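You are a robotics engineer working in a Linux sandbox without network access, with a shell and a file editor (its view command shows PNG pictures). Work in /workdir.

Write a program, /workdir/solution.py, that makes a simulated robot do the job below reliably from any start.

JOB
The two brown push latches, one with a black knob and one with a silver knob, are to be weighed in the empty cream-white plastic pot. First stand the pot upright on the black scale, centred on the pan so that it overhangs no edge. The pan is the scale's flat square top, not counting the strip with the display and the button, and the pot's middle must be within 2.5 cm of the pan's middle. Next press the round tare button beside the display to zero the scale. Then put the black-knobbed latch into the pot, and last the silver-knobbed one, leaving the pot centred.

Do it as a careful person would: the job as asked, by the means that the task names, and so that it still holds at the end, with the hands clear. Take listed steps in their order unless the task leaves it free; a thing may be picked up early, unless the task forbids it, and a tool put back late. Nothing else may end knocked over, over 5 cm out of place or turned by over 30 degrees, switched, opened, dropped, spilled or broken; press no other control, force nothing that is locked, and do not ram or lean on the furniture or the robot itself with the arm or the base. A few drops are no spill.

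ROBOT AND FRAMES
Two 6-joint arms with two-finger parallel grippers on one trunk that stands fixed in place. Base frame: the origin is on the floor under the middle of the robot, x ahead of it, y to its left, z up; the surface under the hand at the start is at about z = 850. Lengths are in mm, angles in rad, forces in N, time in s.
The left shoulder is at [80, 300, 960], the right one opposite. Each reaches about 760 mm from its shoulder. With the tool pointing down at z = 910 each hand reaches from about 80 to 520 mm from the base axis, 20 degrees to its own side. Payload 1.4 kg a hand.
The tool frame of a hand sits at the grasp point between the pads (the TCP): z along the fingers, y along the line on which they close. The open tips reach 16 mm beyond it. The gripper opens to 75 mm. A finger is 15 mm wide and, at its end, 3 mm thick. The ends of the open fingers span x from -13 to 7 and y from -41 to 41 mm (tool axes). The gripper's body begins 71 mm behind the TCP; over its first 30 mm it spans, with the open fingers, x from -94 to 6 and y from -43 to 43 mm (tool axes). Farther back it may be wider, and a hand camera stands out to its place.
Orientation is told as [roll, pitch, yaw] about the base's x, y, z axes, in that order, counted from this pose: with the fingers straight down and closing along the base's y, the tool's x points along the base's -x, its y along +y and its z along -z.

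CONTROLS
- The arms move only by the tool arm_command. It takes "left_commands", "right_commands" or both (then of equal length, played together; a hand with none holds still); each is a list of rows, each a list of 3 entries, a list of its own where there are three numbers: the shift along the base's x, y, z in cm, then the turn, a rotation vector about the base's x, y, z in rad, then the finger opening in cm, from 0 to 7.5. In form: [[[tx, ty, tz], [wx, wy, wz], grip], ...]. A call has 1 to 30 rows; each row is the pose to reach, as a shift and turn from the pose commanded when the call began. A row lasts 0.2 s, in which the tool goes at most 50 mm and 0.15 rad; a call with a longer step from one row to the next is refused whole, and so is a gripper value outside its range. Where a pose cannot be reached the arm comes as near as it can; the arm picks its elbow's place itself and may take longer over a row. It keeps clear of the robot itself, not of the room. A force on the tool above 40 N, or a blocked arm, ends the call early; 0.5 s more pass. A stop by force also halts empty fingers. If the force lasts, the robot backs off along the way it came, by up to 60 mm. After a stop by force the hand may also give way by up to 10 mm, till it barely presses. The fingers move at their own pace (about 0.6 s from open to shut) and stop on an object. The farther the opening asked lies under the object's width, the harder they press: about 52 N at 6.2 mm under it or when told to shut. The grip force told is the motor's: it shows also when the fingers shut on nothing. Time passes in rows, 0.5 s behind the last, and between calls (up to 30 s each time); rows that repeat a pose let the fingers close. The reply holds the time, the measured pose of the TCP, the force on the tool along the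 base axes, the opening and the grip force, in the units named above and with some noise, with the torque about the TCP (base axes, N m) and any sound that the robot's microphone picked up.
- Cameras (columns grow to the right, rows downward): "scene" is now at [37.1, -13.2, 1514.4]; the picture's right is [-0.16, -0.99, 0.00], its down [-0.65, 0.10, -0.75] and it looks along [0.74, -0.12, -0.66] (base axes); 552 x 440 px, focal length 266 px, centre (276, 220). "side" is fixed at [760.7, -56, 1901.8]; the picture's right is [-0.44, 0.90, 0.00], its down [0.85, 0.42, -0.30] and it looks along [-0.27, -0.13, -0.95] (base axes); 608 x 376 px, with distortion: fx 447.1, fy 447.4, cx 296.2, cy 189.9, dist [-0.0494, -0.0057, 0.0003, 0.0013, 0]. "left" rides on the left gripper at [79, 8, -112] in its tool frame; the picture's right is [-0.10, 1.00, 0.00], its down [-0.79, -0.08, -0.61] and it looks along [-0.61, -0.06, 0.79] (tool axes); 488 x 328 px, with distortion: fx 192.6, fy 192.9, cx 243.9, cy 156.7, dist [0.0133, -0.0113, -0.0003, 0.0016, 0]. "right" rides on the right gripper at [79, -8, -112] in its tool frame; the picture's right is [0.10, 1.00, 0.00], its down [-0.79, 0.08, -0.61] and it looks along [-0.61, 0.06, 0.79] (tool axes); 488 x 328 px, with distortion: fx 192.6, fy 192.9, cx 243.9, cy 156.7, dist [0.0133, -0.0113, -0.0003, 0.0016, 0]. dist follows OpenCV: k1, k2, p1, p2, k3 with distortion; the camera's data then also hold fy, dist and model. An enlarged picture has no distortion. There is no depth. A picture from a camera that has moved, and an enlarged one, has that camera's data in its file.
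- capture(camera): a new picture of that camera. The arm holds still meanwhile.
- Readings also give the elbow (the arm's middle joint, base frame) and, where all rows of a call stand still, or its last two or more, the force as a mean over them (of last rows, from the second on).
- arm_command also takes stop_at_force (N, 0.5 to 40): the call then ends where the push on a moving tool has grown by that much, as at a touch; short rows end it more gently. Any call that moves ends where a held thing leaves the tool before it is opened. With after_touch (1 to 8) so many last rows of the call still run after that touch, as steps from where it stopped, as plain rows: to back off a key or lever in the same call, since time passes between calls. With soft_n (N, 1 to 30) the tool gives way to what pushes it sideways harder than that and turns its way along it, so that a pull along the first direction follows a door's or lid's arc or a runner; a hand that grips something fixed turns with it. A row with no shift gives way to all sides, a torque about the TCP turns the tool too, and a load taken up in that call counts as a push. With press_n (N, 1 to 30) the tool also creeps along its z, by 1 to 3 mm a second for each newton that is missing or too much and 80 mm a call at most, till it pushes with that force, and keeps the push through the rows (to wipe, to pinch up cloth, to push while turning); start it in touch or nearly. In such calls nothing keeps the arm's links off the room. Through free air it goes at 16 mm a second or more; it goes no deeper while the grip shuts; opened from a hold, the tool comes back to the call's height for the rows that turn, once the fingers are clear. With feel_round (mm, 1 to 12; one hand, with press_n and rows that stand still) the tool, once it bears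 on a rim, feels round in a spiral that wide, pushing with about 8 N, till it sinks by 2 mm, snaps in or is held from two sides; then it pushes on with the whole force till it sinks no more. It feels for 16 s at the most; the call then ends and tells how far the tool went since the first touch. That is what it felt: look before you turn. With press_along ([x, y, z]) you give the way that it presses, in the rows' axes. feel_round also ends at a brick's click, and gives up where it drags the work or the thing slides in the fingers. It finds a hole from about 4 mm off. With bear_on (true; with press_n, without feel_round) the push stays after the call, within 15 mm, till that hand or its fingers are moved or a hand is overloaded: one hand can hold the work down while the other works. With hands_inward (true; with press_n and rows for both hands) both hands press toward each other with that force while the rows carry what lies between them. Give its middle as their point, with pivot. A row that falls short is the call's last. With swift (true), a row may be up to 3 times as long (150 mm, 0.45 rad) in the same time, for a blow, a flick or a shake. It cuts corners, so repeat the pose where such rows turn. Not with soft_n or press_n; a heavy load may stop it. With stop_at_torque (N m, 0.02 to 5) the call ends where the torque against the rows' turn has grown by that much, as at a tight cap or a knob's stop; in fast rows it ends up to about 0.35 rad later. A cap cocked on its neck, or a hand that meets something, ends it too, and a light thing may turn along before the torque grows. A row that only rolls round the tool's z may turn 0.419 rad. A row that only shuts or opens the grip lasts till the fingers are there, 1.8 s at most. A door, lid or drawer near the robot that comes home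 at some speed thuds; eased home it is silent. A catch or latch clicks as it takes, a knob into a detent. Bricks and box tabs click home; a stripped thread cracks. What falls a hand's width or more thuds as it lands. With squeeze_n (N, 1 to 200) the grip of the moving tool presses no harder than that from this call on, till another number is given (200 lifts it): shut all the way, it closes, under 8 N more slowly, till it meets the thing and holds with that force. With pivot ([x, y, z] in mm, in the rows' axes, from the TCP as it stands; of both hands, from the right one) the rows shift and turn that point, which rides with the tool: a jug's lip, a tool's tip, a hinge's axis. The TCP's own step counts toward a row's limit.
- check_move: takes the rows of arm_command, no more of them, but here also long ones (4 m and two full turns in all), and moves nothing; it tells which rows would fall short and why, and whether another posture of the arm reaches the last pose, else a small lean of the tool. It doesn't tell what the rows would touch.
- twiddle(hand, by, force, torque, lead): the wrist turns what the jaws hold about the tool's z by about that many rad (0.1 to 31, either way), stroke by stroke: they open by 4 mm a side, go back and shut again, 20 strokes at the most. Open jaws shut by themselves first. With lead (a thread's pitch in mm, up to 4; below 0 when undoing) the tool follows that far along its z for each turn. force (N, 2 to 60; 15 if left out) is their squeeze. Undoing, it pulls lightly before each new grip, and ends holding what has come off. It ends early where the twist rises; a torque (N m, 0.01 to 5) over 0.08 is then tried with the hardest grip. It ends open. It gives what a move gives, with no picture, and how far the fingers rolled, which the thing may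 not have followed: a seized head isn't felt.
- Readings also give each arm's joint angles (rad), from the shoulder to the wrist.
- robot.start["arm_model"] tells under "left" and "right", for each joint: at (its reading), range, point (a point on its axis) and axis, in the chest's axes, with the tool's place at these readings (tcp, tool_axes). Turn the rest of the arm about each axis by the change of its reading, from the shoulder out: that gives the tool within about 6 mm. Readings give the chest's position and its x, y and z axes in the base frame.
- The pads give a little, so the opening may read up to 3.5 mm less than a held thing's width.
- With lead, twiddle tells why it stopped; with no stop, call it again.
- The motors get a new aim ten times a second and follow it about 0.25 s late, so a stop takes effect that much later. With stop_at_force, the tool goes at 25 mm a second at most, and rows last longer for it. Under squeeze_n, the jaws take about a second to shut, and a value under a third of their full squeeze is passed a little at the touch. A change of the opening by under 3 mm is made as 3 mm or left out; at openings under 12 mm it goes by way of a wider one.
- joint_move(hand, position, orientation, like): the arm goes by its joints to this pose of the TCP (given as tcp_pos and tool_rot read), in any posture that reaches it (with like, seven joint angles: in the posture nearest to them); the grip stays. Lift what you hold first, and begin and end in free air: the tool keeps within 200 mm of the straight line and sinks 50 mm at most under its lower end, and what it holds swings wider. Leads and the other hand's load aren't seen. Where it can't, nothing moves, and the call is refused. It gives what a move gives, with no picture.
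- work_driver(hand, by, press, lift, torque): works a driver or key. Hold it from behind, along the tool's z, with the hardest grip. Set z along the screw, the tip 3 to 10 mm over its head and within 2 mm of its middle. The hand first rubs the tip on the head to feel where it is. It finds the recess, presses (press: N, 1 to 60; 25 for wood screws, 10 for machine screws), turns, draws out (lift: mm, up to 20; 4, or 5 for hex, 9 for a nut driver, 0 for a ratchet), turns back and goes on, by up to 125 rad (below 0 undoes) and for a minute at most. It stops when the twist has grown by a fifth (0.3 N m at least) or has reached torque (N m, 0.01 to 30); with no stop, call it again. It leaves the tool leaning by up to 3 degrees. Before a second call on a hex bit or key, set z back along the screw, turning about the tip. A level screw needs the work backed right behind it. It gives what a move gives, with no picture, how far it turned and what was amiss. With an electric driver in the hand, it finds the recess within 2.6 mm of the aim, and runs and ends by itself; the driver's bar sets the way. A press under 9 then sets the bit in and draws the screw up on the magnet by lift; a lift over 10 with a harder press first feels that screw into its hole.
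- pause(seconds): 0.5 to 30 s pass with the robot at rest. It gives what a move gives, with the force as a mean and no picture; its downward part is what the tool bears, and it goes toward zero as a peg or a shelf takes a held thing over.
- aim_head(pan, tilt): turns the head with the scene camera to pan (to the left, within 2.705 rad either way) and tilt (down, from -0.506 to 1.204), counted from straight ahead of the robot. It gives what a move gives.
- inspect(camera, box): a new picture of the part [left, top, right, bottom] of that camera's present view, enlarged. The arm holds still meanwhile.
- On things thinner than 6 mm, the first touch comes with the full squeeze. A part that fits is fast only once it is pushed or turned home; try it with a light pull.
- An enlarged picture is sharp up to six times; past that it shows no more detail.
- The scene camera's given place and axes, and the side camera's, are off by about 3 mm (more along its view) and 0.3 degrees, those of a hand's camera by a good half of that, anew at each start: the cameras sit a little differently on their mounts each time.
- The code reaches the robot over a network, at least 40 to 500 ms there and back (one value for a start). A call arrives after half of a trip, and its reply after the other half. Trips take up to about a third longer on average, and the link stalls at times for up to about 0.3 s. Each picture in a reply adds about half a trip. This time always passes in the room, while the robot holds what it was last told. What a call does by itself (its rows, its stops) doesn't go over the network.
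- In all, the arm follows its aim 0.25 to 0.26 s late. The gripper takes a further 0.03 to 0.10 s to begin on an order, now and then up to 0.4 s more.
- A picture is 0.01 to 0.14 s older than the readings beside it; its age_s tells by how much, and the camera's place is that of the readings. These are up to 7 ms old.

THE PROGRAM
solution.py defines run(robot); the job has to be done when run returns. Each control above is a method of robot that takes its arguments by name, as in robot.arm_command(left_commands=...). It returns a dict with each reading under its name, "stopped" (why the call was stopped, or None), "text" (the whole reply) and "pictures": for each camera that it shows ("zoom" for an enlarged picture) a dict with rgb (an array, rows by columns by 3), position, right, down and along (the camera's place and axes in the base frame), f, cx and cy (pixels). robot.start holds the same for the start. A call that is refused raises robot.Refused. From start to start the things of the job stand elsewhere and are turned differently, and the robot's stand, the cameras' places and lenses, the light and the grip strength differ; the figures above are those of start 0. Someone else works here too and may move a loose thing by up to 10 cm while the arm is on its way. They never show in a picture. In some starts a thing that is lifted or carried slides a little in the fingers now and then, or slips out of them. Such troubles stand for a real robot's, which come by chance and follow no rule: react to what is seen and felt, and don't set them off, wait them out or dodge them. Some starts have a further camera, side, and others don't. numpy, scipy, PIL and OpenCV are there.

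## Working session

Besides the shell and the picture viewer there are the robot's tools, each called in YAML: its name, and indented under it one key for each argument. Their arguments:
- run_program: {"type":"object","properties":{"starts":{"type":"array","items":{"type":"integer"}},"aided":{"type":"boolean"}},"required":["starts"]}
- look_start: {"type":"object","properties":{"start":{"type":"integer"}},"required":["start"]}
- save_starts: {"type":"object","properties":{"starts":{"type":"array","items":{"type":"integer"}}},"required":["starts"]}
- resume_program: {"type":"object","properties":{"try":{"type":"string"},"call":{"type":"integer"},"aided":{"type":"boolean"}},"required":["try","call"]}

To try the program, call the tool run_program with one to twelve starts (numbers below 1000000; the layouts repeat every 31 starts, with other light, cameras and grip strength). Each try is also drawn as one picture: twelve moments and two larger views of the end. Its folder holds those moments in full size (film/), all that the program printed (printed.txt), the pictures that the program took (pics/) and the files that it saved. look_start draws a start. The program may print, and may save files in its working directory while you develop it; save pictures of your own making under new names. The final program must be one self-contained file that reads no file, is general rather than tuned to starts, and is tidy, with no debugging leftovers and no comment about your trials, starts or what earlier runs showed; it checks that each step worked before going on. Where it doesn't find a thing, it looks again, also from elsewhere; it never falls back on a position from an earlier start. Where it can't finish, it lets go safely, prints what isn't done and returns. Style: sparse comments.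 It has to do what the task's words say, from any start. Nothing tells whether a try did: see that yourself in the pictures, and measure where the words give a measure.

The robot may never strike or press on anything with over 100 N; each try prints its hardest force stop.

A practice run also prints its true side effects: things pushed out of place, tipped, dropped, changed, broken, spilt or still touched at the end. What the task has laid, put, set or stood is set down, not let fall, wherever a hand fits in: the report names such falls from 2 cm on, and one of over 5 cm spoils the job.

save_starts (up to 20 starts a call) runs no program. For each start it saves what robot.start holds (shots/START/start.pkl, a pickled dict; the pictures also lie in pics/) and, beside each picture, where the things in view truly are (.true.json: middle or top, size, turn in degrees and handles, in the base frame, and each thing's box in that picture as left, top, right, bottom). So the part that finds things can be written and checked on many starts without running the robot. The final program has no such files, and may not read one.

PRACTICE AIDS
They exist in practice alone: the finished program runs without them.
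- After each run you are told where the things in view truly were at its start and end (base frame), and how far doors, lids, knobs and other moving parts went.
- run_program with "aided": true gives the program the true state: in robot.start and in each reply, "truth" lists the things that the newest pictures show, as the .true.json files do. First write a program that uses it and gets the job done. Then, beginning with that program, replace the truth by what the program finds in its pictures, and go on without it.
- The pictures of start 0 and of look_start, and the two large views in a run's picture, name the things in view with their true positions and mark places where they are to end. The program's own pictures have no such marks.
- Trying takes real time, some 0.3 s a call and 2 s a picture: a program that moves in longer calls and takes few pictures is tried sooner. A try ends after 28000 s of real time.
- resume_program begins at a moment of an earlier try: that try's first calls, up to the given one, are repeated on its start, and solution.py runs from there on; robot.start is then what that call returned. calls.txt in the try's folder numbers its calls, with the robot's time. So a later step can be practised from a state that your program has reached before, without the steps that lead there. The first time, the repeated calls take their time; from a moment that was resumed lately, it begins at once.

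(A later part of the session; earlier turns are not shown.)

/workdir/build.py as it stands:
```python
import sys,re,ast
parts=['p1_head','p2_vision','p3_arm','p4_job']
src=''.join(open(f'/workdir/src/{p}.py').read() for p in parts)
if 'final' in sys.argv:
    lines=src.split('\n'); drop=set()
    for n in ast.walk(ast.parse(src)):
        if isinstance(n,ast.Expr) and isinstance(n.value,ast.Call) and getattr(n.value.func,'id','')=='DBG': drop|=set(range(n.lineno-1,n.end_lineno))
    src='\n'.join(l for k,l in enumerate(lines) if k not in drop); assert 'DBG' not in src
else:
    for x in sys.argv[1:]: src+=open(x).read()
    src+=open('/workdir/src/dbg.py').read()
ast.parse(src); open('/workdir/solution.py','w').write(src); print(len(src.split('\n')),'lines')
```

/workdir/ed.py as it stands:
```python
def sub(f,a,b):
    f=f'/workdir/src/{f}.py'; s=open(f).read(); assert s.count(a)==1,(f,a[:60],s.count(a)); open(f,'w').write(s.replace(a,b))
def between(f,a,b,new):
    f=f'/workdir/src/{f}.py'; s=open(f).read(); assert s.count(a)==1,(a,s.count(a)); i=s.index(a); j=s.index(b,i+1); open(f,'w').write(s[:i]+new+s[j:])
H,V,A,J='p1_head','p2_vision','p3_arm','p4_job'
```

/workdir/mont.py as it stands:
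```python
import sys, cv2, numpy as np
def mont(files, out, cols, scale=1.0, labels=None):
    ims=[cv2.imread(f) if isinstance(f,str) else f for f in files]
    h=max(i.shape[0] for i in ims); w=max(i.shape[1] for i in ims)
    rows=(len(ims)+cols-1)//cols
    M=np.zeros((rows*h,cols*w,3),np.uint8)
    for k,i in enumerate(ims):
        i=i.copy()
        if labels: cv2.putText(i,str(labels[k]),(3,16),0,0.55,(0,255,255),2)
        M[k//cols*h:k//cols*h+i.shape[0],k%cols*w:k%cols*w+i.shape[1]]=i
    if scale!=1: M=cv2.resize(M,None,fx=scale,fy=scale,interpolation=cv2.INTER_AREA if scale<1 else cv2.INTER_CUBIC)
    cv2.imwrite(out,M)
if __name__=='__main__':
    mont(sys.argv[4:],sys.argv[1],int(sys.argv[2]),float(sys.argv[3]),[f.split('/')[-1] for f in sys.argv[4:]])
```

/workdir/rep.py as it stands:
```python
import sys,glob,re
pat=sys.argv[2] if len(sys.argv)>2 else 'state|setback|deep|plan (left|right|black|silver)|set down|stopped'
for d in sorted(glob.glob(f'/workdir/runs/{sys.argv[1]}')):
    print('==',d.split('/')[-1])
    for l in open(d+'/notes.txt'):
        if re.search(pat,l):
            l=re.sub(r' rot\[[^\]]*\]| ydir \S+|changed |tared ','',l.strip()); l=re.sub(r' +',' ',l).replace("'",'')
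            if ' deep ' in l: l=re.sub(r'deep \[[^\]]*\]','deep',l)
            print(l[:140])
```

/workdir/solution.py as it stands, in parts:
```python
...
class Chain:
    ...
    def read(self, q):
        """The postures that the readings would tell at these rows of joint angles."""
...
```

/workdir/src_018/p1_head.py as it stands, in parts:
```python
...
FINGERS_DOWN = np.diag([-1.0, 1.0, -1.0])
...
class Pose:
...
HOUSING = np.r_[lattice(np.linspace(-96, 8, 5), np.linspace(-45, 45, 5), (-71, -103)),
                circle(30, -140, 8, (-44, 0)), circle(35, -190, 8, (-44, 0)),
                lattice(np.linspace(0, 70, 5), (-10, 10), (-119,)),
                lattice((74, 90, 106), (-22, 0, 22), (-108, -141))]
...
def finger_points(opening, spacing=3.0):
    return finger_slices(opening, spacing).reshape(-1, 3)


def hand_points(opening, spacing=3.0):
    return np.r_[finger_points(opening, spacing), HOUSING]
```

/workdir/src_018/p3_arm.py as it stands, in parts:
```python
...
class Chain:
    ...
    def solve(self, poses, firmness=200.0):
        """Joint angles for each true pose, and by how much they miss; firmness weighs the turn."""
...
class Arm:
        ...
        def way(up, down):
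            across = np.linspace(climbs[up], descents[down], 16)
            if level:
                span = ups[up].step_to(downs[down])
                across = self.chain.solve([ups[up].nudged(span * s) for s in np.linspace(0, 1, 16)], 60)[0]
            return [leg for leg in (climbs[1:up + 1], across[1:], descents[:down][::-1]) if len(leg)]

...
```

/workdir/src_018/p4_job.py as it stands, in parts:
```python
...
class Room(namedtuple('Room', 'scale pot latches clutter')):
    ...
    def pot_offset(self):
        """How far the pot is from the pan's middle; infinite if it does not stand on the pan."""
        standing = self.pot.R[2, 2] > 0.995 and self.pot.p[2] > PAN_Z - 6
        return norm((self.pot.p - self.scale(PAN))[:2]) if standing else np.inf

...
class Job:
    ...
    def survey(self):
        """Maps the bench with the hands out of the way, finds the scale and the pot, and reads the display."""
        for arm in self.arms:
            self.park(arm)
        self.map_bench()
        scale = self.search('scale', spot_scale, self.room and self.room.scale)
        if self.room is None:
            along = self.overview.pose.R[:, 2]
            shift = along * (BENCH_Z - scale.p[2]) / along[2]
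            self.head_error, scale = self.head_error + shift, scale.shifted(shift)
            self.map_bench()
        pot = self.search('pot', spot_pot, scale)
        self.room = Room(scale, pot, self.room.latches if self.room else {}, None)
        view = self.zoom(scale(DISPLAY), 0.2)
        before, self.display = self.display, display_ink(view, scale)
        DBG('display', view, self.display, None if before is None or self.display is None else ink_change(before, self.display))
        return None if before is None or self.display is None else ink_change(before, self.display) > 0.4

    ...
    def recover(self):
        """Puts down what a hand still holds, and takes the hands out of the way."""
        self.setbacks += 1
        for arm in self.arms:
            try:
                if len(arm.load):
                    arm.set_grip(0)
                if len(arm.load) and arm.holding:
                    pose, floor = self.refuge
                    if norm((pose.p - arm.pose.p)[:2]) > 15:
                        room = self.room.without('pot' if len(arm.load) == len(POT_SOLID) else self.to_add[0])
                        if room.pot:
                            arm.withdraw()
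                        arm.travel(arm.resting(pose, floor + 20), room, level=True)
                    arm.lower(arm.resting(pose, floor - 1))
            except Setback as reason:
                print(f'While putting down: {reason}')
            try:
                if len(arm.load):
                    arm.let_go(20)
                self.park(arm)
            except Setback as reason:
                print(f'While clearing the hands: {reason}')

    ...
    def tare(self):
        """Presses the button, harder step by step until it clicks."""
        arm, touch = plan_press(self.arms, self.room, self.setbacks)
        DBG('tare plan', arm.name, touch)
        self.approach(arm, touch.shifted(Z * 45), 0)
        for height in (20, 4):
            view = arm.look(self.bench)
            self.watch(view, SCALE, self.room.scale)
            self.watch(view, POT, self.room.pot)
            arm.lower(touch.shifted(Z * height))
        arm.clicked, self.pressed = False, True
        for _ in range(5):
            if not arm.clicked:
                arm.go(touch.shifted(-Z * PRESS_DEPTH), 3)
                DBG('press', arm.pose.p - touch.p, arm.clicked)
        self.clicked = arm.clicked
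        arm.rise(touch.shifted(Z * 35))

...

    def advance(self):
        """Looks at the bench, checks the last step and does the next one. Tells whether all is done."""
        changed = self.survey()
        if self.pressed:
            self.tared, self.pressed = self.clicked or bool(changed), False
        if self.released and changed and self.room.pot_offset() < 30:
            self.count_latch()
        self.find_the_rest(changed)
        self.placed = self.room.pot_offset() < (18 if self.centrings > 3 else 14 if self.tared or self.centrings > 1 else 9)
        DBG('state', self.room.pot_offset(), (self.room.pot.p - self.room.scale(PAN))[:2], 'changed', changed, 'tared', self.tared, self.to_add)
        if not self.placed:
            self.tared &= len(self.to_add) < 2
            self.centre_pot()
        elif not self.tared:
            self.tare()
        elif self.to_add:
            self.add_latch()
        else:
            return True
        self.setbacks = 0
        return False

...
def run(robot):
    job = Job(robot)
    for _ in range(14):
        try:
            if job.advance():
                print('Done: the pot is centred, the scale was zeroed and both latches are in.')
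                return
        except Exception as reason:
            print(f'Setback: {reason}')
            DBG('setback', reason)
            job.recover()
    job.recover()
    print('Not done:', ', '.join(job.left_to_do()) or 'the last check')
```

View /workdir/runs/018_start153/film.png

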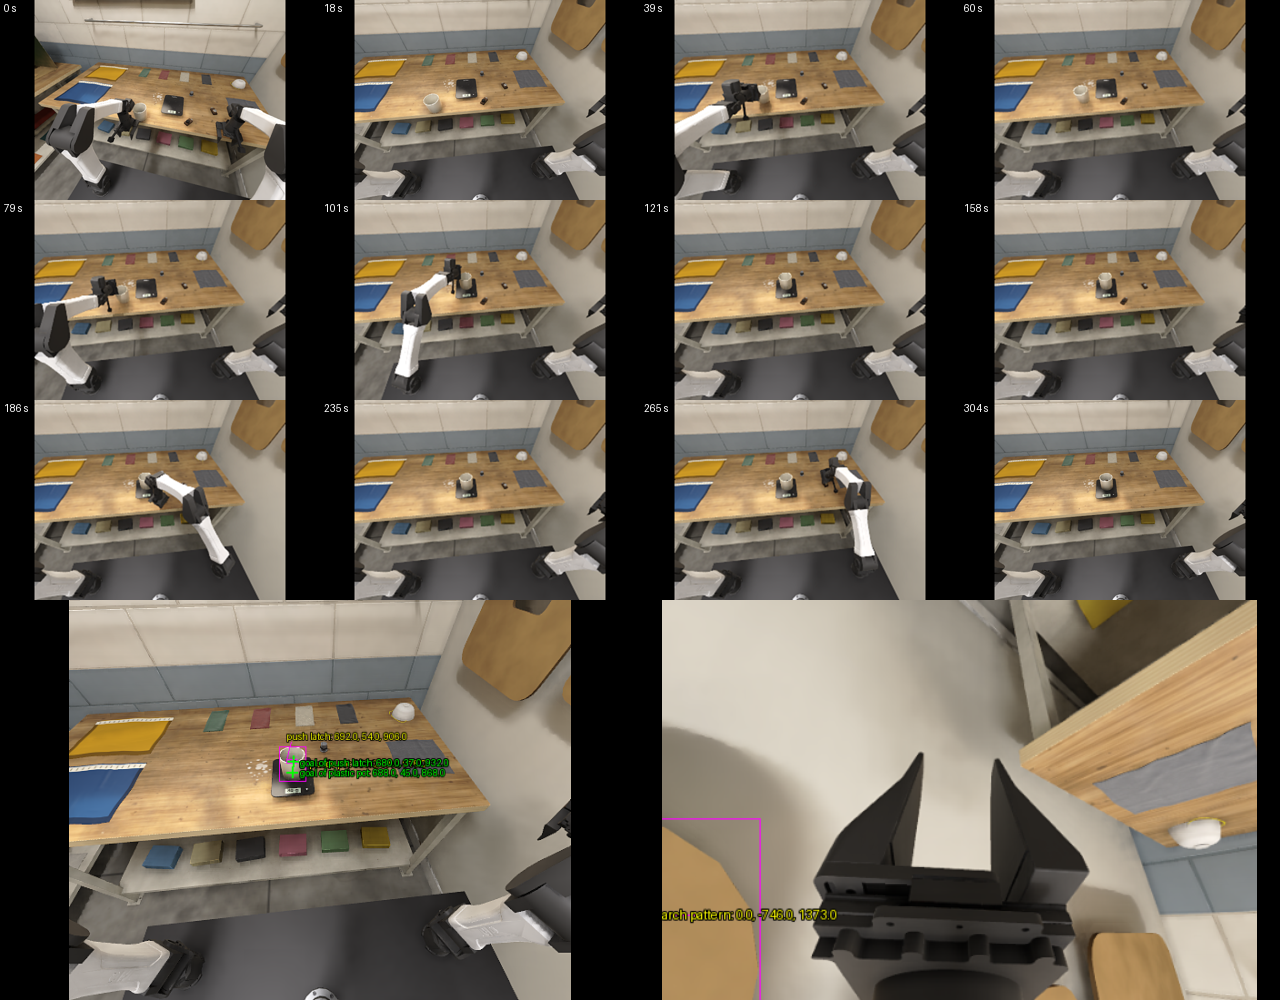

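```bash
cd /workdir && python build.py final && cp solution.py /tmp/final_try.py && python build.py && awk 'length>120 {print FILENAME": "FNR": "length": "$0}' /tmp/final_try.py; python -m pyflakes /tmp/final_try.py 2>&1 | head; python - <<'E'
import ast,re
src=open('/tmp/final_try.py').read()
t=ast.parse(src)
# unused locals / globals
names=[n.id for n in ast.walk(t) if isinstance(n,ast.Name) and isinstance(n.ctx,ast.Load)]+[n.attr for n in ast.walk(t) if isinstance(n,ast.Attribute) and isinstance(n.ctx,ast.Load)]
for n in ast.walk(t):
    if isinstance(n,(ast.FunctionDef,ast.ClassDef)) and n.name not in names and not n.name.startswith('__'): print('unused def',n.name)
    if isinstance(n,ast.FunctionDef):
        st={x.id for x in ast.walk(n) if isinstance(x,ast.Name) and isinstance(x.ctx,ast.Store)}|{a.arg for a in n.args.args}
        ld={x.id for x in ast.walk(n) if isinstance(x,ast.Name) and isinstance(x.ctx,ast.Load)}
        u=st-ld-{'_','self'}
        if u: print(n.name,u)
for n in t.body:
    if isinstance(n,ast.Assign):
        for x in ast.walk(n):
            if isinstance(x,ast.Name) and isinstance(x.ctx,ast.Store) and x.id not in names: print('unused global',x.id)
for n in ast.walk(t):
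    if isinstance(n,ast.Attribute) and isinstance(n.ctx,ast.Store) and n.attr not in names: print('unused attr',n.attr)
print(len(re.findall(r'#',src)),'hash comments',len(re.findall(r'"""',src))//2,'docstrings',len(re.findall(r'def ',src)),'defs')
E
ls runs | sed 's/_start/ /' | awk '$1>=10 && $1!=14 && $1!=15 && $1!=16 {c[$2%31]++} END{for(i=0;i<31;i++) printf "%d:%d ", i, c[i]; print ""}'
```

```text
1376 lines
1455 lines
/tmp/final_try.py: 634: 123:     return Pose(reply[name + '_tcp_pos'], Rotation.from_euler('xyz', reply[name + '_tool_rot']).as_matrix() @ FINGERS_DOWN)
/tmp/final_try.py: 684: 121:         return posture._replace(p=posture.p + error[:, :3], R=Rotation.from_rotvec(error[:, 3:]).as_matrix() @ posture.R)
/tmp/final_try.py: 716: 121:                 step = np.linalg.solve(slopes @ slopes.swapaxes(1, 2) + 20 * np.eye(6), slopes @ miss[..., None])[..., 0]
/tmp/final_try.py: 1346: 124:         self.placed = self.room.pot_offset() < (18 if self.centrings > 3 else 14 if self.tared or self.centrings > 1 else 9)
python3.13: No module named pyflakes
18 hash comments 80 docstrings 144 defs
0:3 1:2 2:2 3:3 4:2 5:2 6:2 7:4 8:1 9:2 10:2 11:3 12:2 13:2 14:2 15:1 16:1 17:2 18:2 19:2 20:4 21:2 22:1 23:1 24:3 25:1 26:2 27:1 28:2 29:3 30:4 
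```

```bash
cd /workdir && python - <<'E'
from ed import *
sub(A,"""    return Pose(reply[name + '_tcp_pos'], Rotation.from_euler('xyz', reply[name + '_tool_rot']).as_matrix() @ FINGERS_DOWN)
""","""    R = Rotation.from_euler('xyz', reply[name + '_tool_rot']).as_matrix()
    return Pose(reply[name + '_tcp_pos'], R @ FINGERS_DOWN)
""")
sub(A,"""        return posture._replace(p=posture.p + error[:, :3], R=Rotation.from_rotvec(error[:, 3:]).as_matrix() @ posture.R)
""","""        R = Rotation.from_rotvec(error[:, 3:]).as_matrix() @ posture.R
        return posture._replace(p=posture.p + error[:, :3], R=R)
""")
sub(A,"""                step = np.linalg.solve(slopes @ slopes.swapaxes(1, 2) + 20 * np.eye(6), slopes @ miss[..., None])[..., 0]
""","""                damped = slopes @ slopes.swapaxes(1, 2) + 20 * np.eye(6)
                step = np.linalg.solve(damped, slopes @ miss[..., None])[..., 0]
""")
sub(J,"""        self.placed = self.room.pot_offset() < (18 if self.centrings > 3 else 14 if self.tared or self.centrings > 1 else 9)
""","""        self.placed = self.room.pot_offset() < self.allowed_offset()
""")
sub(J,"""    def advance(self):
""","""    def allowed_offset(self):
        \"\"\"The empty pot is centred closely, to leave room for the nudges that the latches give it.\"\"\"
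        if self.centrings > 3:
            return 18
        return 14 if self.tared or self.centrings > 1 else 9

    def advance(self):
""")
sub(J,"""            except Setback as reason:
                print(f'While putting down: {reason}')""","""            except Exception as reason:
                print(f'While putting down: {reason}')""")
sub(J,"""            except Setback as reason:
                print(f'While clearing the hands: {reason}')""","""            except Exception as reason:
                print(f'While clearing the hands: {reason}')""")
sub(J,"""        \"\"\"Maps the bench with the hands out of the way, finds the scale and the pot, and reads the display.\"\"\"
""","""        \"\"\"Finds the scale and the pot with the hands out of the way. Tells whether the display has changed.\"\"\"
""")
sub(H,"""    return np.r_[finger_points(opening, spacing), HOUSING]
""","""    return np.r_[finger_points(opening, spacing), HOUSING]

""")
sub(J,"""        \"\"\"Presses the button, harder step by step until it clicks.\"\"\"
""","""        \"\"\"Presses the button, deeper step by step until it clicks.\"\"\"
""")
E
python build.py && rm -rf src_019 && cp -r src src_019
```

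```text
1465 lines
```

run_program:
  starts: [128,130,132,134,136,139,140,146,147,149,151,152]

```text
start 128: the program ran to its end; ended at 410 s after 203 calls; force stops 0; side effects: none; picture: runs/019_start128/film.png
truly, at the start (base frame, mm): plastic pot middle [444.0, 200.0, 900.0], turned -68.0 degrees; parts scale pan top [547.0, 0.0, 868.0], turned -90.0 degrees; parts scale tare button middle [443.0, -55.0, 869.0], slid to -0.0 (shut 0.0, open 2.0); push latch middle [499.0, -170.0, 865.0], turned -175.0 degrees; push latch middle [547.0, -326.0, 865.0], turned 47.0 degrees; parts scale middle [529.0, 0.0, 859.0], turned -90.0 degrees; charging socket middle [699.0, -150.0, 875.0], turned 0.0 degrees
truly, at the end (base frame, mm): plastic pot middle [551.0, 1.0, 918.0], turned -89.0 degrees; parts scale pan top [547.0, 0.0, 868.0], turned -90.0 degrees; parts scale tare button middle [443.0, -55.0, 869.0], slid to -0.0 (shut 0.0, open 2.0); push latch middle [558.0, -11.0, 887.0], turned -147.0 degrees; push latch middle [540.0, 23.0, 889.0], turned 32.0 degrees
truly, parts that move: parts scale tare button slides from 0 (shut) to 2 (open) mm: -0 at the start, -0 to 2 on the way, -0 at the end
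Setback: the pot is not where it was expected
Done: the pot is centred, the scale was zeroed and both latches are in.
calls 203 pics 96 cpu 56

start 130: the program ran to its end; ended at 226 s after 158 calls; force stops 0; side effects: none; picture: runs/019_start130/film.png
truly, at the start (base frame, mm): plastic pot middle [551.0, 177.0, 900.0], turned 22.0 degrees; parts scale pan top [643.0, -50.0, 868.0], turned -90.0 degrees; parts scale tare button middle [539.0, -105.0, 869.0], slid to -0.0 (shut 0.0, open 2.0); push latch middle [615.0, -211.0, 865.0], turned -135.0 degrees; push latch middle [644.0, -358.0, 865.0], turned 174.0 degrees; parts scale middle [625.0, -50.0, 859.0], turned -90.0 degrees; charging socket middle [795.0, -200.0, 875.0], turned 0.0 degrees; van curtain middle [580.0, 699.0, 851.0], its own corners [[417.0, 909.0, 851.0], [417.0, 505.0, 851.0], [735.0, 497.0, 851.0], [734.0, 899.0, 851.0]], 100% lying open
truly, at the end (base frame, mm): plastic pot middle [646.0, -51.0, 918.0], turned -5.0 degrees; parts scale pan top [643.0, -50.0, 868.0], turned -90.0 degrees; parts scale tare button middle [539.0, -105.0, 869.0], slid to -0.0 (shut 0.0, open 2.0); push latch middle [650.0, -49.0, 887.0], turned 177.0 degrees; push latch middle [637.0, -36.0, 912.0], turned -151.0 degrees
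truly, parts that move: parts scale tare button slides from 0 (shut) to 2 (open) mm: -0 at the start, -0 to 2 on the way, -0 at the end
Done: the pot is centred, the scale was zeroed and both latches are in.
calls 158 pics 74 cpu 33

start 132: the program ran to its end; ended at 219 s after 160 calls; force stops 0; side effects: none; picture: runs/019_start132/film.png
truly, at the start (base frame, mm): plastic pot middle [536.0, 86.0, 900.0], turned -95.0 degrees; parts scale pan top [638.0, -163.0, 868.0], turned -90.0 degrees; parts scale tare button middle [534.0, -218.0, 869.0], slid to -0.0 (shut 0.0, open 2.0); push latch middle [526.0, -346.0, 865.0], turned -56.0 degrees; push latch middle [615.0, -394.0, 865.0], turned -33.0 degrees; parts scale middle [620.0, -163.0, 859.0], turned -90.0 degrees; charging socket middle [790.0, -313.0, 875.0], turned 0.0 degrees
truly, at the end (base frame, mm): plastic pot middle [644.0, -165.0, 918.0], turned -143.0 degrees; parts scale pan top [638.0, -163.0, 868.0], turned -90.0 degrees; parts scale tare button middle [534.0, -218.0, 869.0], slid to -0.0 (shut 0.0, open 2.0); push latch middle [636.0, -162.0, 887.0], turned 33.0 degrees; push latch middle [671.0, -158.0, 919.0], turned 162.0 degrees
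truly, parts that move: parts scale tare button slides from 0 (shut) to 2 (open) mm: -0 at the start, -0 to 2 on the way, -0 at the end
Done: the pot is centred, the scale was zeroed and both latches are in.
calls 160 pics 73 cpu 36

start 134: the program ran to its end; ended at 231 s after 157 calls; force stops 0; side effects: none; picture: runs/019_start134/film.png
truly, at the start (base frame, mm): plastic pot middle [572.0, 206.0, 900.0], turned 64.0 degrees; parts scale pan top [538.0, -16.0, 868.0], turned -90.0 degrees; parts scale tare button middle [434.0, -71.0, 869.0], slid to -0.0 (shut 0.0, open 2.0); push latch middle [368.0, -118.0, 865.0], turned -113.0 degrees; push latch middle [589.0, -263.0, 865.0], turned -39.0 degrees; parts scale middle [520.0, -16.0, 859.0], turned -90.0 degrees; charging socket middle [690.0, -166.0, 875.0], turned 0.0 degrees; van curtain middle [530.0, 699.0, 851.0], its own corners [[367.0, 909.0, 851.0], [367.0, 505.0, 851.0], [685.0, 497.0, 851.0], [684.0, 899.0, 851.0]], 100% lying open
truly, at the end (base frame, mm): plastic pot middle [546.0, -20.0, 918.0], turned 39.0 degrees; parts scale pan top [538.0, -16.0, 868.0], turned -90.0 degrees; parts scale tare button middle [434.0, -71.0, 869.0], slid to -0.0 (shut 0.0, open 2.0); push latch middle [535.0, -17.0, 887.0], turned -126.0 degrees; push latch middle [564.0, -35.0, 889.0], turned 56.0 degrees; van curtain middle [530.0, 699.0, 851.0], its own corners [[367.0, 909.0, 851.0], [367.0, 505.0, 851.0], [685.0, 497.0, 851.0], [684.0, 899.0, 851.0]], 100% lying open
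truly, parts that move: parts scale tare button slides from 0 (shut) to 2 (open) mm: -0 at the start, -0 to 2 on the way, -0 at the end
Done: the pot is centred, the scale was zeroed and both latches are in.
calls 157 pics 74 cpu 40

start 136: the program ran to its end; ended at 273 s after 170 calls; force stops 0; side effects: none; picture: runs/019_start136/film.png
truly, at the start (base frame, mm): plastic pot middle [609.0, 116.0, 900.0], turned 66.0 degrees; parts scale pan top [588.0, -139.0, 868.0], turned -90.0 degrees; parts scale tare button middle [484.0, -194.0, 869.0], slid to -0.0 (shut 0.0, open 2.0); push latch middle [510.0, -319.0, 865.0], turned -69.0 degrees; push latch middle [593.0, -391.0, 865.0], turned -135.0 degrees; parts scale middle [570.0, -139.0, 859.0], turned -90.0 degrees; charging socket middle [740.0, -289.0, 875.0], turned 0.0 degrees; van curtain middle [580.0, 699.0, 851.0], its own corners [[417.0, 909.0, 851.0], [417.0, 505.0, 851.0], [735.0, 497.0, 851.0], [734.0, 899.0, 851.0]], 100% lying open
truly, at the end (base frame, mm): plastic pot middle [591.0, -138.0, 918.0], turned 43.0 degrees; parts scale pan top [588.0, -139.0, 868.0], turned -90.0 degrees; parts scale tare button middle [484.0, -194.0, 869.0], slid to -0.0 (shut 0.0, open 2.0); push latch middle [593.0, -132.0, 887.0], turned -149.0 degrees; push latch middle [591.0, -153.0, 912.0], turned -151.0 degrees
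truly, parts that move: parts scale tare button slides from 0 (shut) to 2 (open) mm: -0 at the start, -0 to 2 on the way, -0 at the end
Done: the pot is centred, the scale was zeroed and both latches are in.
calls 170 pics 73 cpu 37

start 139: the program ran to its end; ended at 223 s after 163 calls; force stops 0; side effects: none; picture: runs/019_start139/film.png
truly, at the start (base frame, mm): plastic pot middle [430.0, 111.0, 900.0], turned -175.0 degrees; parts scale pan top [471.0, -100.0, 868.0], turned -90.0 degrees; parts scale tare button middle [367.0, -155.0, 869.0], slid to -0.0 (shut 0.0, open 2.0); push latch middle [357.0, -256.0, 865.0], turned 178.0 degrees; push latch middle [411.0, -362.0, 865.0], turned -124.0 degrees; parts scale middle [453.0, -100.0, 859.0], turned -90.0 degrees; charging socket middle [623.0, -250.0, 875.0], turned 0.0 degrees; van curtain middle [530.0, 649.0, 851.0], its own corners [[367.0, 859.0, 851.0], [367.0, 455.0, 851.0], [685.0, 447.0, 851.0], [684.0, 849.0, 851.0]], 100% lying open
truly, at the end (base frame, mm): plastic pot middle [477.0, -94.0, 918.0], turned 158.0 degrees; parts scale pan top [471.0, -100.0, 868.0], turned -90.0 degrees; parts scale tare button middle [367.0, -155.0, 869.0], slid to -0.0 (shut 0.0, open 2.0); push latch middle [468.0, -93.0, 887.0], turned -142.0 degrees; push latch middle [475.0, -105.0, 916.0], turned -126.0 degrees; van curtain middle [530.0, 649.0, 851.0], its own corners [[367.0, 859.0, 851.0], [367.0, 455.0, 851.0], [685.0, 447.0, 851.0], [684.0, 849.0, 851.0]], 100% lying open
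truly, parts that move: parts scale tare button slides from 0 (shut) to 2 (open) mm: -0 at the start, -0 to 1.7 on the way, -0 at the end
Done: the pot is centred, the scale was zeroed and both latches are in.
calls 163 pics 74 cpu 38

start 140: the program ran to its end; ended at 320 s after 182 calls; force stops 0; side effects: none; picture: runs/019_start140/film.png
truly, at the start (base frame, mm): plastic pot middle [440.0, 200.0, 900.0], turned 22.0 degrees; parts scale pan top [538.0, -104.0, 868.0], turned -90.0 degrees; parts scale tare button middle [434.0, -159.0, 869.0], slid to -0.0 (shut 0.0, open 2.0); push latch middle [420.0, -272.0, 865.0], turned -52.0 degrees; push latch middle [615.0, -381.0, 865.0], turned 124.0 degrees; parts scale middle [520.0, -104.0, 859.0], turned -90.0 degrees; charging socket middle [690.0, -254.0, 875.0], turned 0.0 degrees
truly, at the end (base frame, mm): plastic pot middle [547.0, -106.0, 918.0], turned -8.0 degrees; parts scale pan top [538.0, -104.0, 868.0], turned -90.0 degrees; parts scale tare button middle [434.0, -159.0, 869.0], slid to -0.0 (shut 0.0, open 2.0); push latch middle [543.0, -106.0, 887.0], turned 8.0 degrees; push latch middle [560.0, -102.0, 912.0], turned 165.0 degrees; van curtain middle [530.0, 749.0, 851.0], its own corners [[367.0, 959.0, 851.0], [367.0, 555.0, 851.0], [685.0, 547.0, 851.0], [684.0, 949.0, 851.0]], 100% lying open
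truly, parts that move: parts scale tare button slides from 0 (shut) to 2 (open) mm: -0 at the start, -0 to 2 on the way, -0 at the end
Setback: the pot is not where it was expected
Done: the pot is centred, the scale was zeroed and both latches are in.
calls 182 pics 85 cpu 44

start 146: the program ran to its end; ended at 248 s after 164 calls; force stops 0; side effects: none; picture: runs/019_start146/film.png
truly, at the start (base frame, mm): plastic pot middle [532.0, 354.0, 900.0], turned -145.0 degrees; parts scale pan top [538.0, 32.0, 868.0], turned -90.0 degrees; parts scale tare button middle [434.0, -23.0, 869.0], slid to -0.0 (shut 0.0, open 2.0); push latch middle [337.0, -172.0, 865.0], turned -23.0 degrees; push latch middle [472.0, -244.0, 865.0], turned 169.0 degrees; van curtain middle [530.0, 699.0, 851.0], its own corners [[367.0, 909.0, 851.0], [367.0, 505.0, 851.0], [685.0, 497.0, 851.0], [684.0, 899.0, 851.0]], 100% lying open; charging socket middle [690.0, -118.0, 875.0], turned 0.0 degrees; parts scale middle [520.0, 32.0, 859.0], turned -90.0 degrees
truly, at the end (base frame, mm): plastic pot middle [549.0, 38.0, 918.0], turned -170.0 degrees; parts scale pan top [538.0, 32.0, 868.0], turned -90.0 degrees; parts scale tare button middle [434.0, -23.0, 869.0], slid to -0.0 (shut 0.0, open 2.0); push latch middle [541.0, 34.0, 887.0], turned 40.0 degrees; push latch middle [561.0, 45.0, 910.0], turned -147.0 degrees; van curtain middle [530.0, 699.0, 851.0], its own corners [[367.0, 909.0, 851.0], [367.0, 505.0, 851.0], [685.0, 497.0, 851.0], [684.0, 899.0, 851.0]], 100% lying open
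truly, parts that move: parts scale tare button slides from 0 (shut) to 2 (open) mm: -0 at the start, -0 to 2 on the way, -0 at the end
Done: the pot is centred, the scale was zeroed and both latches are in.
calls 164 pics 74 cpu 39

start 147: the program ran to its end; ended at 248 s after 163 calls; force stops 0; side effects: none; picture: runs/019_start147/film.png
truly, at the start (base frame, mm): plastic pot middle [590.0, 149.0, 900.0], turned -155.0 degrees; parts scale pan top [588.0, -103.0, 868.0], turned -90.0 degrees; parts scale tare button middle [484.0, -158.0, 869.0], slid to -0.0 (shut 0.0, open 2.0); push latch middle [558.0, -230.0, 865.0], turned -27.0 degrees; push latch middle [700.0, -398.0, 865.0], turned -9.0 degrees; parts scale middle [570.0, -103.0, 859.0], turned -90.0 degrees; charging socket middle [740.0, -253.0, 875.0], turned 0.0 degrees; van curtain middle [580.0, 699.0, 851.0], its own corners [[417.0, 909.0, 851.0], [417.0, 505.0, 851.0], [735.0, 497.0, 851.0], [734.0, 899.0, 851.0]], 100% lying open
truly, at the end (base frame, mm): plastic pot middle [588.0, -103.0, 918.0], turned -171.0 degrees; parts scale pan top [588.0, -103.0, 868.0], turned -90.0 degrees; parts scale tare button middle [484.0, -158.0, 869.0], slid to -0.0 (shut 0.0, open 2.0); push latch middle [595.0, -95.0, 887.0], turned -71.0 degrees; push latch middle [579.0, -120.0, 904.0], turned -19.0 degrees
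truly, parts that move: parts scale tare button slides from 0 (shut) to 2 (open) mm: -0 at the start, -0 to 2 on the way, -0 at the end
Done: the pot is centred, the scale was zeroed and both latches are in.
calls 163 pics 75 cpu 40

start 149: the program ran to its end; ended at 264 s after 186 calls; force stops 0; side effects: none; picture: runs/019_start149/film.png
truly, at the start (base frame, mm): plastic pot middle [579.0, 330.0, 900.0], turned 4.0 degrees; parts scale pan top [588.0, -17.0, 868.0], turned -90.0 degrees; parts scale tare button middle [484.0, -72.0, 869.0], slid to -0.0 (shut 0.0, open 2.0); push latch middle [535.0, -167.0, 865.0], turned -89.0 degrees; push latch middle [580.0, -249.0, 865.0], turned -106.0 degrees; van curtain middle [580.0, 699.0, 851.0], its own corners [[417.0, 909.0, 851.0], [417.0, 505.0, 851.0], [735.0, 497.0, 851.0], [734.0, 899.0, 851.0]], 100% lying open; parts scale middle [570.0, -17.0, 859.0], turned -90.0 degrees; charging socket middle [740.0, -167.0, 875.0], turned 0.0 degrees
truly, at the end (base frame, mm): plastic pot middle [588.0, -19.0, 918.0], turned -37.0 degrees; parts scale pan top [588.0, -17.0, 868.0], turned -90.0 degrees; parts scale tare button middle [484.0, -72.0, 869.0], slid to -0.0 (shut 0.0, open 2.0); push latch middle [590.0, -5.0, 887.0], turned 177.0 degrees; push latch middle [591.0, -43.0, 889.0], turned -4.0 degrees
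truly, parts that move: parts scale tare button slides from 0 (shut) to 2 (open) mm: -0 at the start, -0 to 1.7 on the way, -0 at the end
Setback: the pot is not where it was expected
Done: the pot is centred, the scale was zeroed and both latches are in.
calls 186 pics 85 cpu 43

start 151: the program ran to its end; ended at 385 s after 246 calls; force stops 0; side effects: none; picture: runs/019_start151/film.png
truly, at the start (base frame, mm): plastic pot middle [448.0, 317.0, 900.0], turned 134.0 degrees; parts scale pan top [588.0, 125.0, 868.0], turned -90.0 degrees; parts scale tare button middle [484.0, 70.0, 869.0], slid to -0.0 (shut 0.0, open 2.0); push latch middle [470.0, -19.0, 865.0], turned -44.0 degrees; push latch middle [603.0, -51.0, 865.0], turned -167.0 degrees; van curtain middle [580.0, 699.0, 851.0], its own corners [[417.0, 909.0, 851.0], [417.0, 505.0, 851.0], [735.0, 497.0, 851.0], [734.0, 899.0, 851.0]], 100% lying open; charging socket middle [740.0, -25.0, 875.0], turned 0.0 degrees
truly, at the end (base frame, mm): plastic pot middle [594.0, 122.0, 918.0], turned 102.0 degrees; parts scale pan top [588.0, 125.0, 868.0], turned -90.0 degrees; parts scale tare button middle [484.0, 70.0, 869.0], slid to -0.0 (shut 0.0, open 2.0); push latch middle [601.0, 117.0, 887.0], turned -75.0 degrees; push latch middle [593.0, 115.0, 917.0], turned -164.0 degrees
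truly, parts that move: parts scale tare button slides from 0 (shut) to 2 (open) mm: -0 at the start, -0 to 2 on the way, -0 at the end
Done: the pot is centred, the scale was zeroed and both latches are in.
calls 246 pics 116 cpu 54

start 152: the program ran to its end; ended at 300 s after 167 calls; force stops 0; side effects: none; picture: runs/019_start152/film.png
truly, at the start (base frame, mm): plastic pot middle [576.0, 195.0, 900.0], turned -50.0 degrees; parts scale pan top [687.0, -50.0, 868.0], turned -90.0 degrees; parts scale tare button middle [583.0, -105.0, 869.0], slid to -0.0 (shut 0.0, open 2.0); push latch middle [512.0, -248.0, 865.0], turned -72.0 degrees; push latch middle [687.0, -337.0, 865.0], turned -127.0 degrees; parts scale middle [669.0, -50.0, 859.0], turned -90.0 degrees; van curtain middle [580.0, 699.0, 851.0], its own corners [[417.0, 909.0, 851.0], [417.0, 505.0, 851.0], [735.0, 497.0, 851.0], [734.0, 899.0, 851.0]], 100% lying open
truly, at the end (base frame, mm): plastic pot middle [689.0, -42.0, 918.0], turned -42.0 degrees; parts scale pan top [687.0, -50.0, 868.0], turned -90.0 degrees; parts scale tare button middle [583.0, -105.0, 869.0], slid to -0.0 (shut 0.0, open 2.0); push latch middle [674.0, -50.0, 889.0], turned -47.0 degrees; push latch middle [700.0, -24.0, 905.0], turned 159.0 degrees
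truly, parts that move: parts scale tare button slides from 0 (shut) to 2 (open) mm: -0 at the start, -0 to 1.1 on the way, -0 at the end
Done: the pot is centred, the scale was zeroed and both latches are in.
calls 167 pics 73 cpu 40
```

```bash
cd /workdir && for s in 128 140 149 151; do python rep.py "019_start$s" 'state|setback|deep|watch pot|plan (left|right|black|silver)'; done
```

```text
== 019_start128
29 state inf [-106.6 198.9] None False [black, silver]
29 pot plan left [430.5 252.7 948.9] pitch 45 head -9
33 watch pot [435.5 200.7 850.6] 0.29 [ 5.15 -0.03 -6.18 0. 0. -0. ]
33 setback the pot is not where it was expected
54 state inf [-101.6 202.1] False False [black, silver]
54 pot plan left [434.4 251.9 944.3] pitch 45 head -6
58 watch pot [434. 203.7 851.2] 0.63 [-1.42 -0.32 1.21 0. 0. -0. ]
60 watch pot [433.5 204.2 851.5] 0.70 [-0.44 0.53 0.27 -0. -0. 0. ]
64 watch pot [433. 204.9 852. ] 0.86 [-0.51 0.63 0.48 0. -0. 0. ]
94 state 3.90 [ 0.3 -3.9] True False [black, silver]
94 tare plan left [430.5 -50.6 887.4] pitch 30 head -43
98 watch pot [535.3 0.3 870.3] 0.95 [-2.11 2.33 2.27 -0. -0. 0. ]
102 watch pot [534.9 -1. 870. ] 0.83 [-2.57 1.02 2.01 -0. 0. -0. ]
121 state 3.57 [ 0.7 -3.5] True True [black, silver]
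121 latch plan black right [ 507.3 -167.1 869. ] pitch 5 head 6 32.80
138 watch pot [537.8 -0.7 868.7] 0.89 [-0. 0.89 0.75 -0. -0. -0. ]
142 watch pot [537.4 -0.6 869. ] 0.83 [-0.41 0.15 0.27 -0. -0. 0. ]
147 deep [-0.1 2.3 -0.3] lowest 29.84 tilt 41.34 mid 59.76
162 state 5.22 [ 5.2 -0.3] True True [silver]
162 latch plan silver right [ 548.7 -313.9 869.8] pitch 15 head 46 32.80
179 watch pot [541.8 2.8 868.5] 0.86 [-0.57 1.18 0.47 -0. -0. 0. ]
182 watch pot [541.4 3.1 869.1] 0.85 [-0.36 0.29 0.65 -0. -0. -0. ]
187 deep [-0.5 1.3 0.7] lowest 43.83 tilt 30.36 mid 64.87
203 state 5.09 [5. 1.] True True []
== 019_start140
19 state inf [-97.9 303.6] None False [black, silver]
19 pot plan left [440.5 249.8 945.5] pitch 55 head -6
25 watch pot [454.8 190.5 847.6] 0.20 [ 12.66 -11.32 -2.37 0. -0. 0. ]
25 setback the pot is not where it was expected
37 state inf [-44.3 383.3] False False [black, silver]
37 pot plan left [480.2 236.2 945.5] pitch 55 head -11
41 watch pot [495.2 282.2 850.9] 0.82 [-0.46 0.61 0.89 -0. -0. 0. ]
43 watch pot [495.1 282. 851.8] 0.94 [-0.08 -0.22 0.96 0. -0. -0. ]
48 watch pot [495.3 281.9 851.4] 0.89 [ 0.17 -0.14 -0.48 0. -0. -0. ]
77 state 5.44 [ 3.7 -4. ] True False [black, silver]
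77 tare plan right [ 432.5 -158. 887.4] pitch 30 head 21
83 watch pot [ 545.4 -104.6 867.2] 0.90 [ 1.71 1.09 -0.77 0. 0. 0. ]
103 state 5.45 [ 3.7 -4. ] True True [black, silver]
103 latch plan black right [ 434.6 -286.7 869.5] pitch 15 head 128 32.80
122 watch pot [ 545.3 -105.6 867.7] 0.82 [ 1.57 0.13 -0.27 -0. -0. 0. ]
126 watch pot [ 544.9 -105.6 867.1] 0.76 [-0.36 -0.07 -0.62 0. -0. -0. ]
132 deep [ 1.2 -0.4 -1.5] lowest 18.82 tilt 57.10 mid 48.24
144 state 8.79 [ 8.3 -2.9] True True [silver]
144 latch plan silver right [ 614.9 -382.2 884.6] pitch 35 head -26 25.00
162 watch pot [ 549.1 -103.7 868.2] 0.84 [ 0.76 0.94 0.25 -0. -0. 0. ]
165 watch pot [ 548.8 -104.2 867.2] 0.79 [-0.22 -0.5 -1.08 0. -0. 0. ]
171 deep [-0.4 -1.5 -3.3] lowest 37.08 tilt 0.78 mid 44.98
182 state 9.07 [ 8.6 -2.9] True True []
== 019_start149
19 state inf [ -9.8 346.4] None False [black, silver]
19 pot plan left [569. 282.4 945.5] pitch 55 head -5
25 watch pot [583.1 328.9 846.1] 0.14 [ 3.09 -0.18 -3.91 0. 0. -0. ]
25 setback the pot is not where it was expected
37 state inf [ 71.8 334.2] False False [black, silver]
37 pot plan left [646.7 362.4 945.5] pitch 55 head 10
41 watch pot [662.6 317. 849.2] 0.65 [ 1.08 0.23 -0.82 -0. -0. 0. ]
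43 watch pot [662.6 316.8 850.8] 0.97 [-0.02 -0.27 1.58 0. -0. -0. ]
47 watch pot [663.3 317.2 850.4] 0.81 [ 0.72 0.43 -0.36 0. -0. 0. ]
75 state 2.42 [ 0.5 -2.4] True False [black, silver]
75 tare plan right [482.5 -74.2 887.4] pitch 30 head 28
81 watch pot [591.9 -19.1 867.5] 0.83 [ 1.76 0.66 -0.51 -0. -0. -0. ]
85 watch pot [590.9 -19.3 868.8] 0.90 [ 0.68 0.43 0.84 -0. -0. -0. ]
101 state 2.42 [ 0.5 -2.4] True True [black, silver]
101 latch plan black right [ 537.3 -160.4 884. ] pitch 5 head -59 25.00
121 watch pot [590.8 -19.7 868. ] 0.94 [ 0.66 0.09 -0. -0. -0. -0. ]
125 watch pot [591. -20.4 868. ] 0.91 [ 0.15 -0.76 0.04 -0. -0. 0. ]
133 deep [ 1. -0.8 -1.2] lowest 31.20 tilt 51.61 mid 63.87
145 state 2.75 [ 1.3 -2.4] True True [silver]
145 latch plan silver right [ 576.9 -268.7 869. ] pitch 5 head 74 32.80
164 watch pot [592.2 -19.5 869.1] 0.96 [ 1.23 0.31 1.13 -0. -0. 0. ]
168 watch pot [591.8 -21.2 868.4] 0.93 [-0.39 -1.64 -0.76 -0. -0. 0. ]
175 deep [0.6 0.4 2.1] lowest 42.63 tilt 46.59 mid 70.89
186 state 2.43 [ 0. -2.4] True True []
== 019_start151
19 state inf [-141.4 192.6] None False [black, silver]
19 pot plan left [444.2 272.8 945.1] pitch 35 head -6
25 watch pot [454. 319.6 852.2] 0.79 [ 0.31 0.02 2.21 0. 0. -0. ]
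27 watch pot [453.5 319.8 852.3] 0.75 [-0.48 0.17 0.12 0. 0. 0. ]
31 watch pot [453.1 319.9 852. ] 0.72 [-0.44 0.04 -0.32 0. 0. 0. ]
65 state 6.07 [ 6. -0.9] True False [black, silver]
65 tare plan left [485. 72.7 887.4] pitch 30 head -28
69 watch pot [594.7 125.9 870.8] 0.88 [-3.44 0.73 2.82 -0. -0. -0. ]
74 watch pot [595. 125.8 870.3] 0.80 [-3.16 0.64 2.33 0. 0. -0. ]
92 state 64.14 [-63.6 -8. ] True True [black, silver]
92 pot plan left [535.8 166.6 962.3] pitch 45 head -12
96 watch pot [530.3 120. 869.5] 0.88 [-1. 1.01 1.54 0. -0. -0. ]
98 watch pot [530.4 120.8 869.8] 0.82 [ 0.1 0.83 0.24 0. -0. -0. ]
102 watch pot [530.3 120.4 870.1] 0.88 [-0.03 -0.36 0.31 0. -0. 0. ]
132 state 7.45 [ 7.2 -1.9] True False [black, silver]
132 tare plan left [484.9 72.8 887.4] pitch 30 head -28
136 watch pot [596.2 125. 870.8] 0.90 [-3.23 0.91 2.78 0. -0. -0. ]
140 watch pot [596.6 124.2 870.8] 0.77 [-2.79 0.18 2.8 -0. 0. -0. ]
165 state 7.54 [ 7.3 -1.9] False True [black, silver]
165 latch plan black left [461.2 -13.1 882.7] pitch 53 head 1 25.00
182 watch pot [598.4 126.1 870.5] 0.94 [-1.07 2.03 2.46 0. -0. 0. ]
185 watch pot [598.4 126.4 870.3] 0.98 [ 0.02 0.28 -0.14 0. -0. -0. ]
190 deep [ 0. -0.3 -2.2] lowest 39.78 tilt 20.61 mid 58.02
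203 state 7.52 [ 6.4 -3.9] True True [silver]
203 latch plan silver left [609. -46.1 882.7] pitch 53 head -17 25.00
221 watch pot [600. 126. 869.9] 0.89 [-0.23 2.86 1.89 0. -0. -0. ]
227 watch pot [599.5 125.6 869.9] 0.94 [-0.53 -0.38 -0.02 0. -0. 0. ]
235 deep [-0.4 1.2 -3.5] lowest 39.43 tilt 8.67 mid 51.63
246 state 7.52 [ 6.4 -3.9] True True []
```

```bash
cd /workdir && head -40 runs/019_start128/notes.txt | cut -c1-200; ls runs/019_start128 | head -40
```

```text
   1 t3 l n12 d[ -0.2   0.  123.8] g75 -> [303.1, 297.7, 1003.9] op 75.0 gf 0 F[ 0. -1. -3.] 
   2 t7 l n14 d[-103.9  263.6   57. ] g75 -> [199.6, 559.1, 1059.8] op 75.0 gf 0 F[ 1. -1. -2.] 
   3 t10 r n12 d[ -0.5   0.  125.2] g75 -> [396.1, -303.2, 1006.6] op 75.0 gf 0 F[-4. -0. -2.] 
   4 t14 r n14 d[-196.  -255.8   49.3] g75 -> [200.8, -557.9, 1058.5] op 75.0 gf 0 F[ 2. -2.  3.] 
10 scale [530.    0.7 835.9] rot[0. 0. 0.] 0.92
16 pot [435.6 204.3 850. ] rot[ 0.  0. -0.] 0.39
   17 t30 r n21 d[270.4 385.2  -4.8] g75 -> [471.0, -173.6, 1055.2] op 75.0 gf 0 F[-4. -1. -2.] 
18 fix [ 471.  -173.6 1055.2] pitch 19 head 19 ydir 107/1 [-10.2   2.5   3.6] [ 0.6 -0.3  1.3] sd [1.  1.4 0.7]
18 pot [ 422.1 -204.5  888.9] rot[-15.  -1.  -2.] 0.24
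   19 t35 r n14 d[-85.7 163.4  -0.2] g75 -> [385.1, -9.9, 1054.1] op 75.0 gf 0 F[-5. -5. -4.] 
20 fix [ 374.9   -9.  1058.3] pitch 20 head 42 ydir 133/-0 [-1.8  3.5 -1. ] [-0.3 -0.1 -0.2] sd [1.6 2.5 1.8]
20 pot [279.4 344.8 850. ] rot[ 0. -0. -0.] 0.22
   21 t40 r n14 d[  94.1 -423.6    0.7] g75 -> [482.0, -433.6, 1052.4] op 75.0 gf 0 F[-1.  0. -1.] 
22 fix [ 475.3 -428.6 1056.8] pitch 20 head -18 ydir 73/-0 [-1.4 -6.4 -0.9] [0.6 0.1 0.4] sd [1.  1.3 1.3]
22 pot [ 487.  -635.2  850. ] rot[-0. -0. -0.] 0.13
   23 t46 r n14 d[-276.6 -124.2    8.8] g75 -> [204.8, -559.2, 1063.1] op 75.0 gf 0 F[ 2. -2.  3.] 
   24 t51 l n23 d[ 258.5 -424.4   -9.8] g75 -> [458.8, 136.5, 1057.6] op 75.0 gf 0 F[-10.   5.  -7.] 
25 fix [ 459.   136.4 1057.3] pitch 20 head -24 ydir 68/-0 [-10.2   2.    5.1] [-0.5 -1.3 -0.4] sd [1.1 1.7 0.9]
25 pot [430.3 200.8 856.8] rot[-3.  0. -0.] 0.77
   26 t58 l n23 d[-253.9  425.1    4.2] g75 -> [206.2, 562.0, 1058.4] op 75.0 gf 0 F[2. 3. 3.] 
27 display arr None
28 latch [ 489.2 -169.   857.5] rot[   0.    0. -174.] 0.77 -0.14
29 latch [ 537.2 -325.9  857.5] rot[-0. -0. 46.] 0.75 1.01
29 state inf [-106.6  198.9] changed None tared False ['black', 'silver']
29 plan cost 0.34
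29 pot plan left [430.5 252.7 948.9] pitch 45 head -9 ydir 84/-3
   30 t66 l n14 d[ 145.9 -299.4   -4.9] g45 -> [350.7, 262.0, 1056.6] op 45.0 gf 0 F[-6.  1. -5.] 
31 fix [ 342.3  263.5 1060.1] pitch 14 head -9 ydir 82/-0 [-2.1  3.5  2.2] [-0.5 -0.5  0. ] sd [1.2 2.  1.2]
   32 t71 l n16 d[ 85.8 -11.9 -50. ] g45 -> [435.9, 250.8, 1004.0] op 45.0 gf 0 F[ 2. -1.  0.] 
33 fix [ 428.   253.6 1010.4] pitch 45 head -9 ydir 83/-2 [-5.6  1.3  0.9] [ 0.1 -0.3 -0.4] sd [2.4 3.  2.7]
33 watch pot [435.5 200.7 850.6] rot[-3.  0. -6.] 0.29 [ 5.15 -0.03 -6.18  0.    0.   -0.  ]
33 setback the pot is not where it was expected
   34 t76 l n14 d[-224.7  309.1   47.2] g45 -> [211.6, 559.9, 1051.1] op 45.0 gf 0 F[-0. -3. -2.] 
40 scale [519.    1.9 850. ] rot[0. 0. 0.] 0.95
41 pot [435.6 204.3 850. ] rot[ 0.  0. -0.] 0.39
   42 t88 r n21 d[276.4 384.9 -13. ] g75 -> [478.7, -173.0, 1053.5] op 75.0 gf 0 F[-5. -1. -2.] 
43 fix [ 468.7 -171.  1056.7] pitch 20 head 19 ydir 108/1 [0.  0.7 0.3] [-0.2 -0.1 -0.2] sd [1.  1.4 0.7]
43 pot [ 480.9 -208.6  902.5] rot[-15. -10.   1.] 0.18
   44 t93 r n14 d[-92.2 160.8   2.1] g75 -> [389.0, -12.4, 1047.4] op 75.0 gf 0 F[-1. -1. -2.] 
45 fix [ 377.7   -9.7 1050.6] pitch 19 head 42 ydir 132/-0 [-0.4  1.4 -0.3] [-0.2 -0.1 -0.3] sd [1.2 2.1 1.5]
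calls.txt
d010_scale.jpg
d016_pot.jpg
d018_pot.jpg
d020_pot.jpg
d022_pot.jpg
d025_pot.jpg
d027_display.jpg
d028_latch.jpg
d029_latch.jpg
d033_watch_pot.jpg
d040_scale.jpg
d041_pot.jpg
d043_pot.jpg
d045_pot.jpg
d047_pot.jpg
d050_pot.jpg
d052_display.jpg
d053_latch.jpg
d054_latch.jpg
d058_watch_pot.jpg
d060_watch_pot.jpg
d064_watch_pot.jpg
d067_held_pot.jpg
d071_held_pot.jpg
d071_watch_scale.jpg
d074_held_pot.jpg
d074_watch_scale.jpg
d087_scale.jpg
d088_pot.jpg
d090_pot.jpg
d092_display.jpg
d093_latch.jpg
d094_latch.jpg
d098_watch_pot.jpg
d098_watch_scale.jpg
d102_watch_pot.jpg
d102_watch_scale.jpg
d114_scale.jpg
d115_pot.jpg
```

```bash
cd /workdir/runs/019_start128 && grep -E " pot \[" notes.txt | grep -v -E "watch|held" | cut -c1-100; python ../../mont.py /workdir/v/a.png 3 1.0 d016_pot.jpg d025_pot.jpg d033_watch_pot.jpg d050_pot.jpg d088_pot.jpg d090_pot.jpg
```

```text
16 pot [435.6 204.3 850. ] rot[ 0.  0. -0.] 0.39
18 pot [ 422.1 -204.5  888.9] rot[-15.  -1.  -2.] 0.24
20 pot [279.4 344.8 850. ] rot[ 0. -0. -0.] 0.22
22 pot [ 487.  -635.2  850. ] rot[-0. -0. -0.] 0.13
25 pot [430.3 200.8 856.8] rot[-3.  0. -0.] 0.77
41 pot [435.6 204.3 850. ] rot[ 0.  0. -0.] 0.39
43 pot [ 480.9 -208.6  902.5] rot[-15. -10.   1.] 0.18
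45 pot [484.4 143.9 834.5] rot[25. -4.  1.] 0.21
47 pot [ 467.5 -664.7  859.2] rot[-6.  7.  0.] 0.14
50 pot [435.4 204.  850. ] rot[ 0. -0.  0.] 0.75
88 pot [531.9  -2.9 874.1] rot[-1.  1.  0.] 0.58
90 pot [537.5  -2.  868. ] rot[0. 0. 0.] 0.70
115 pot [538.9  -1.5 868. ] rot[ 0.  0. -0.] 0.54
117 pot [537.8  -1.6 868. ] rot[0. 0. 0.] 0.73
157 pot [543.5   1.8 868. ] rot[0. 0. 0.] 0.62
159 pot [542.3   1.6 868. ] rot[ 0.  0. -0.] 0.71
197 pot [542.6   3.4 868. ] rot[0. 0. 0.] 0.63
199 pot [541.6   3.3 868. ] rot[ 0.  0. -0.] 0.67
201 pot [542.1   2.9 868. ] rot[-0. -0.  0.] 0.77
```

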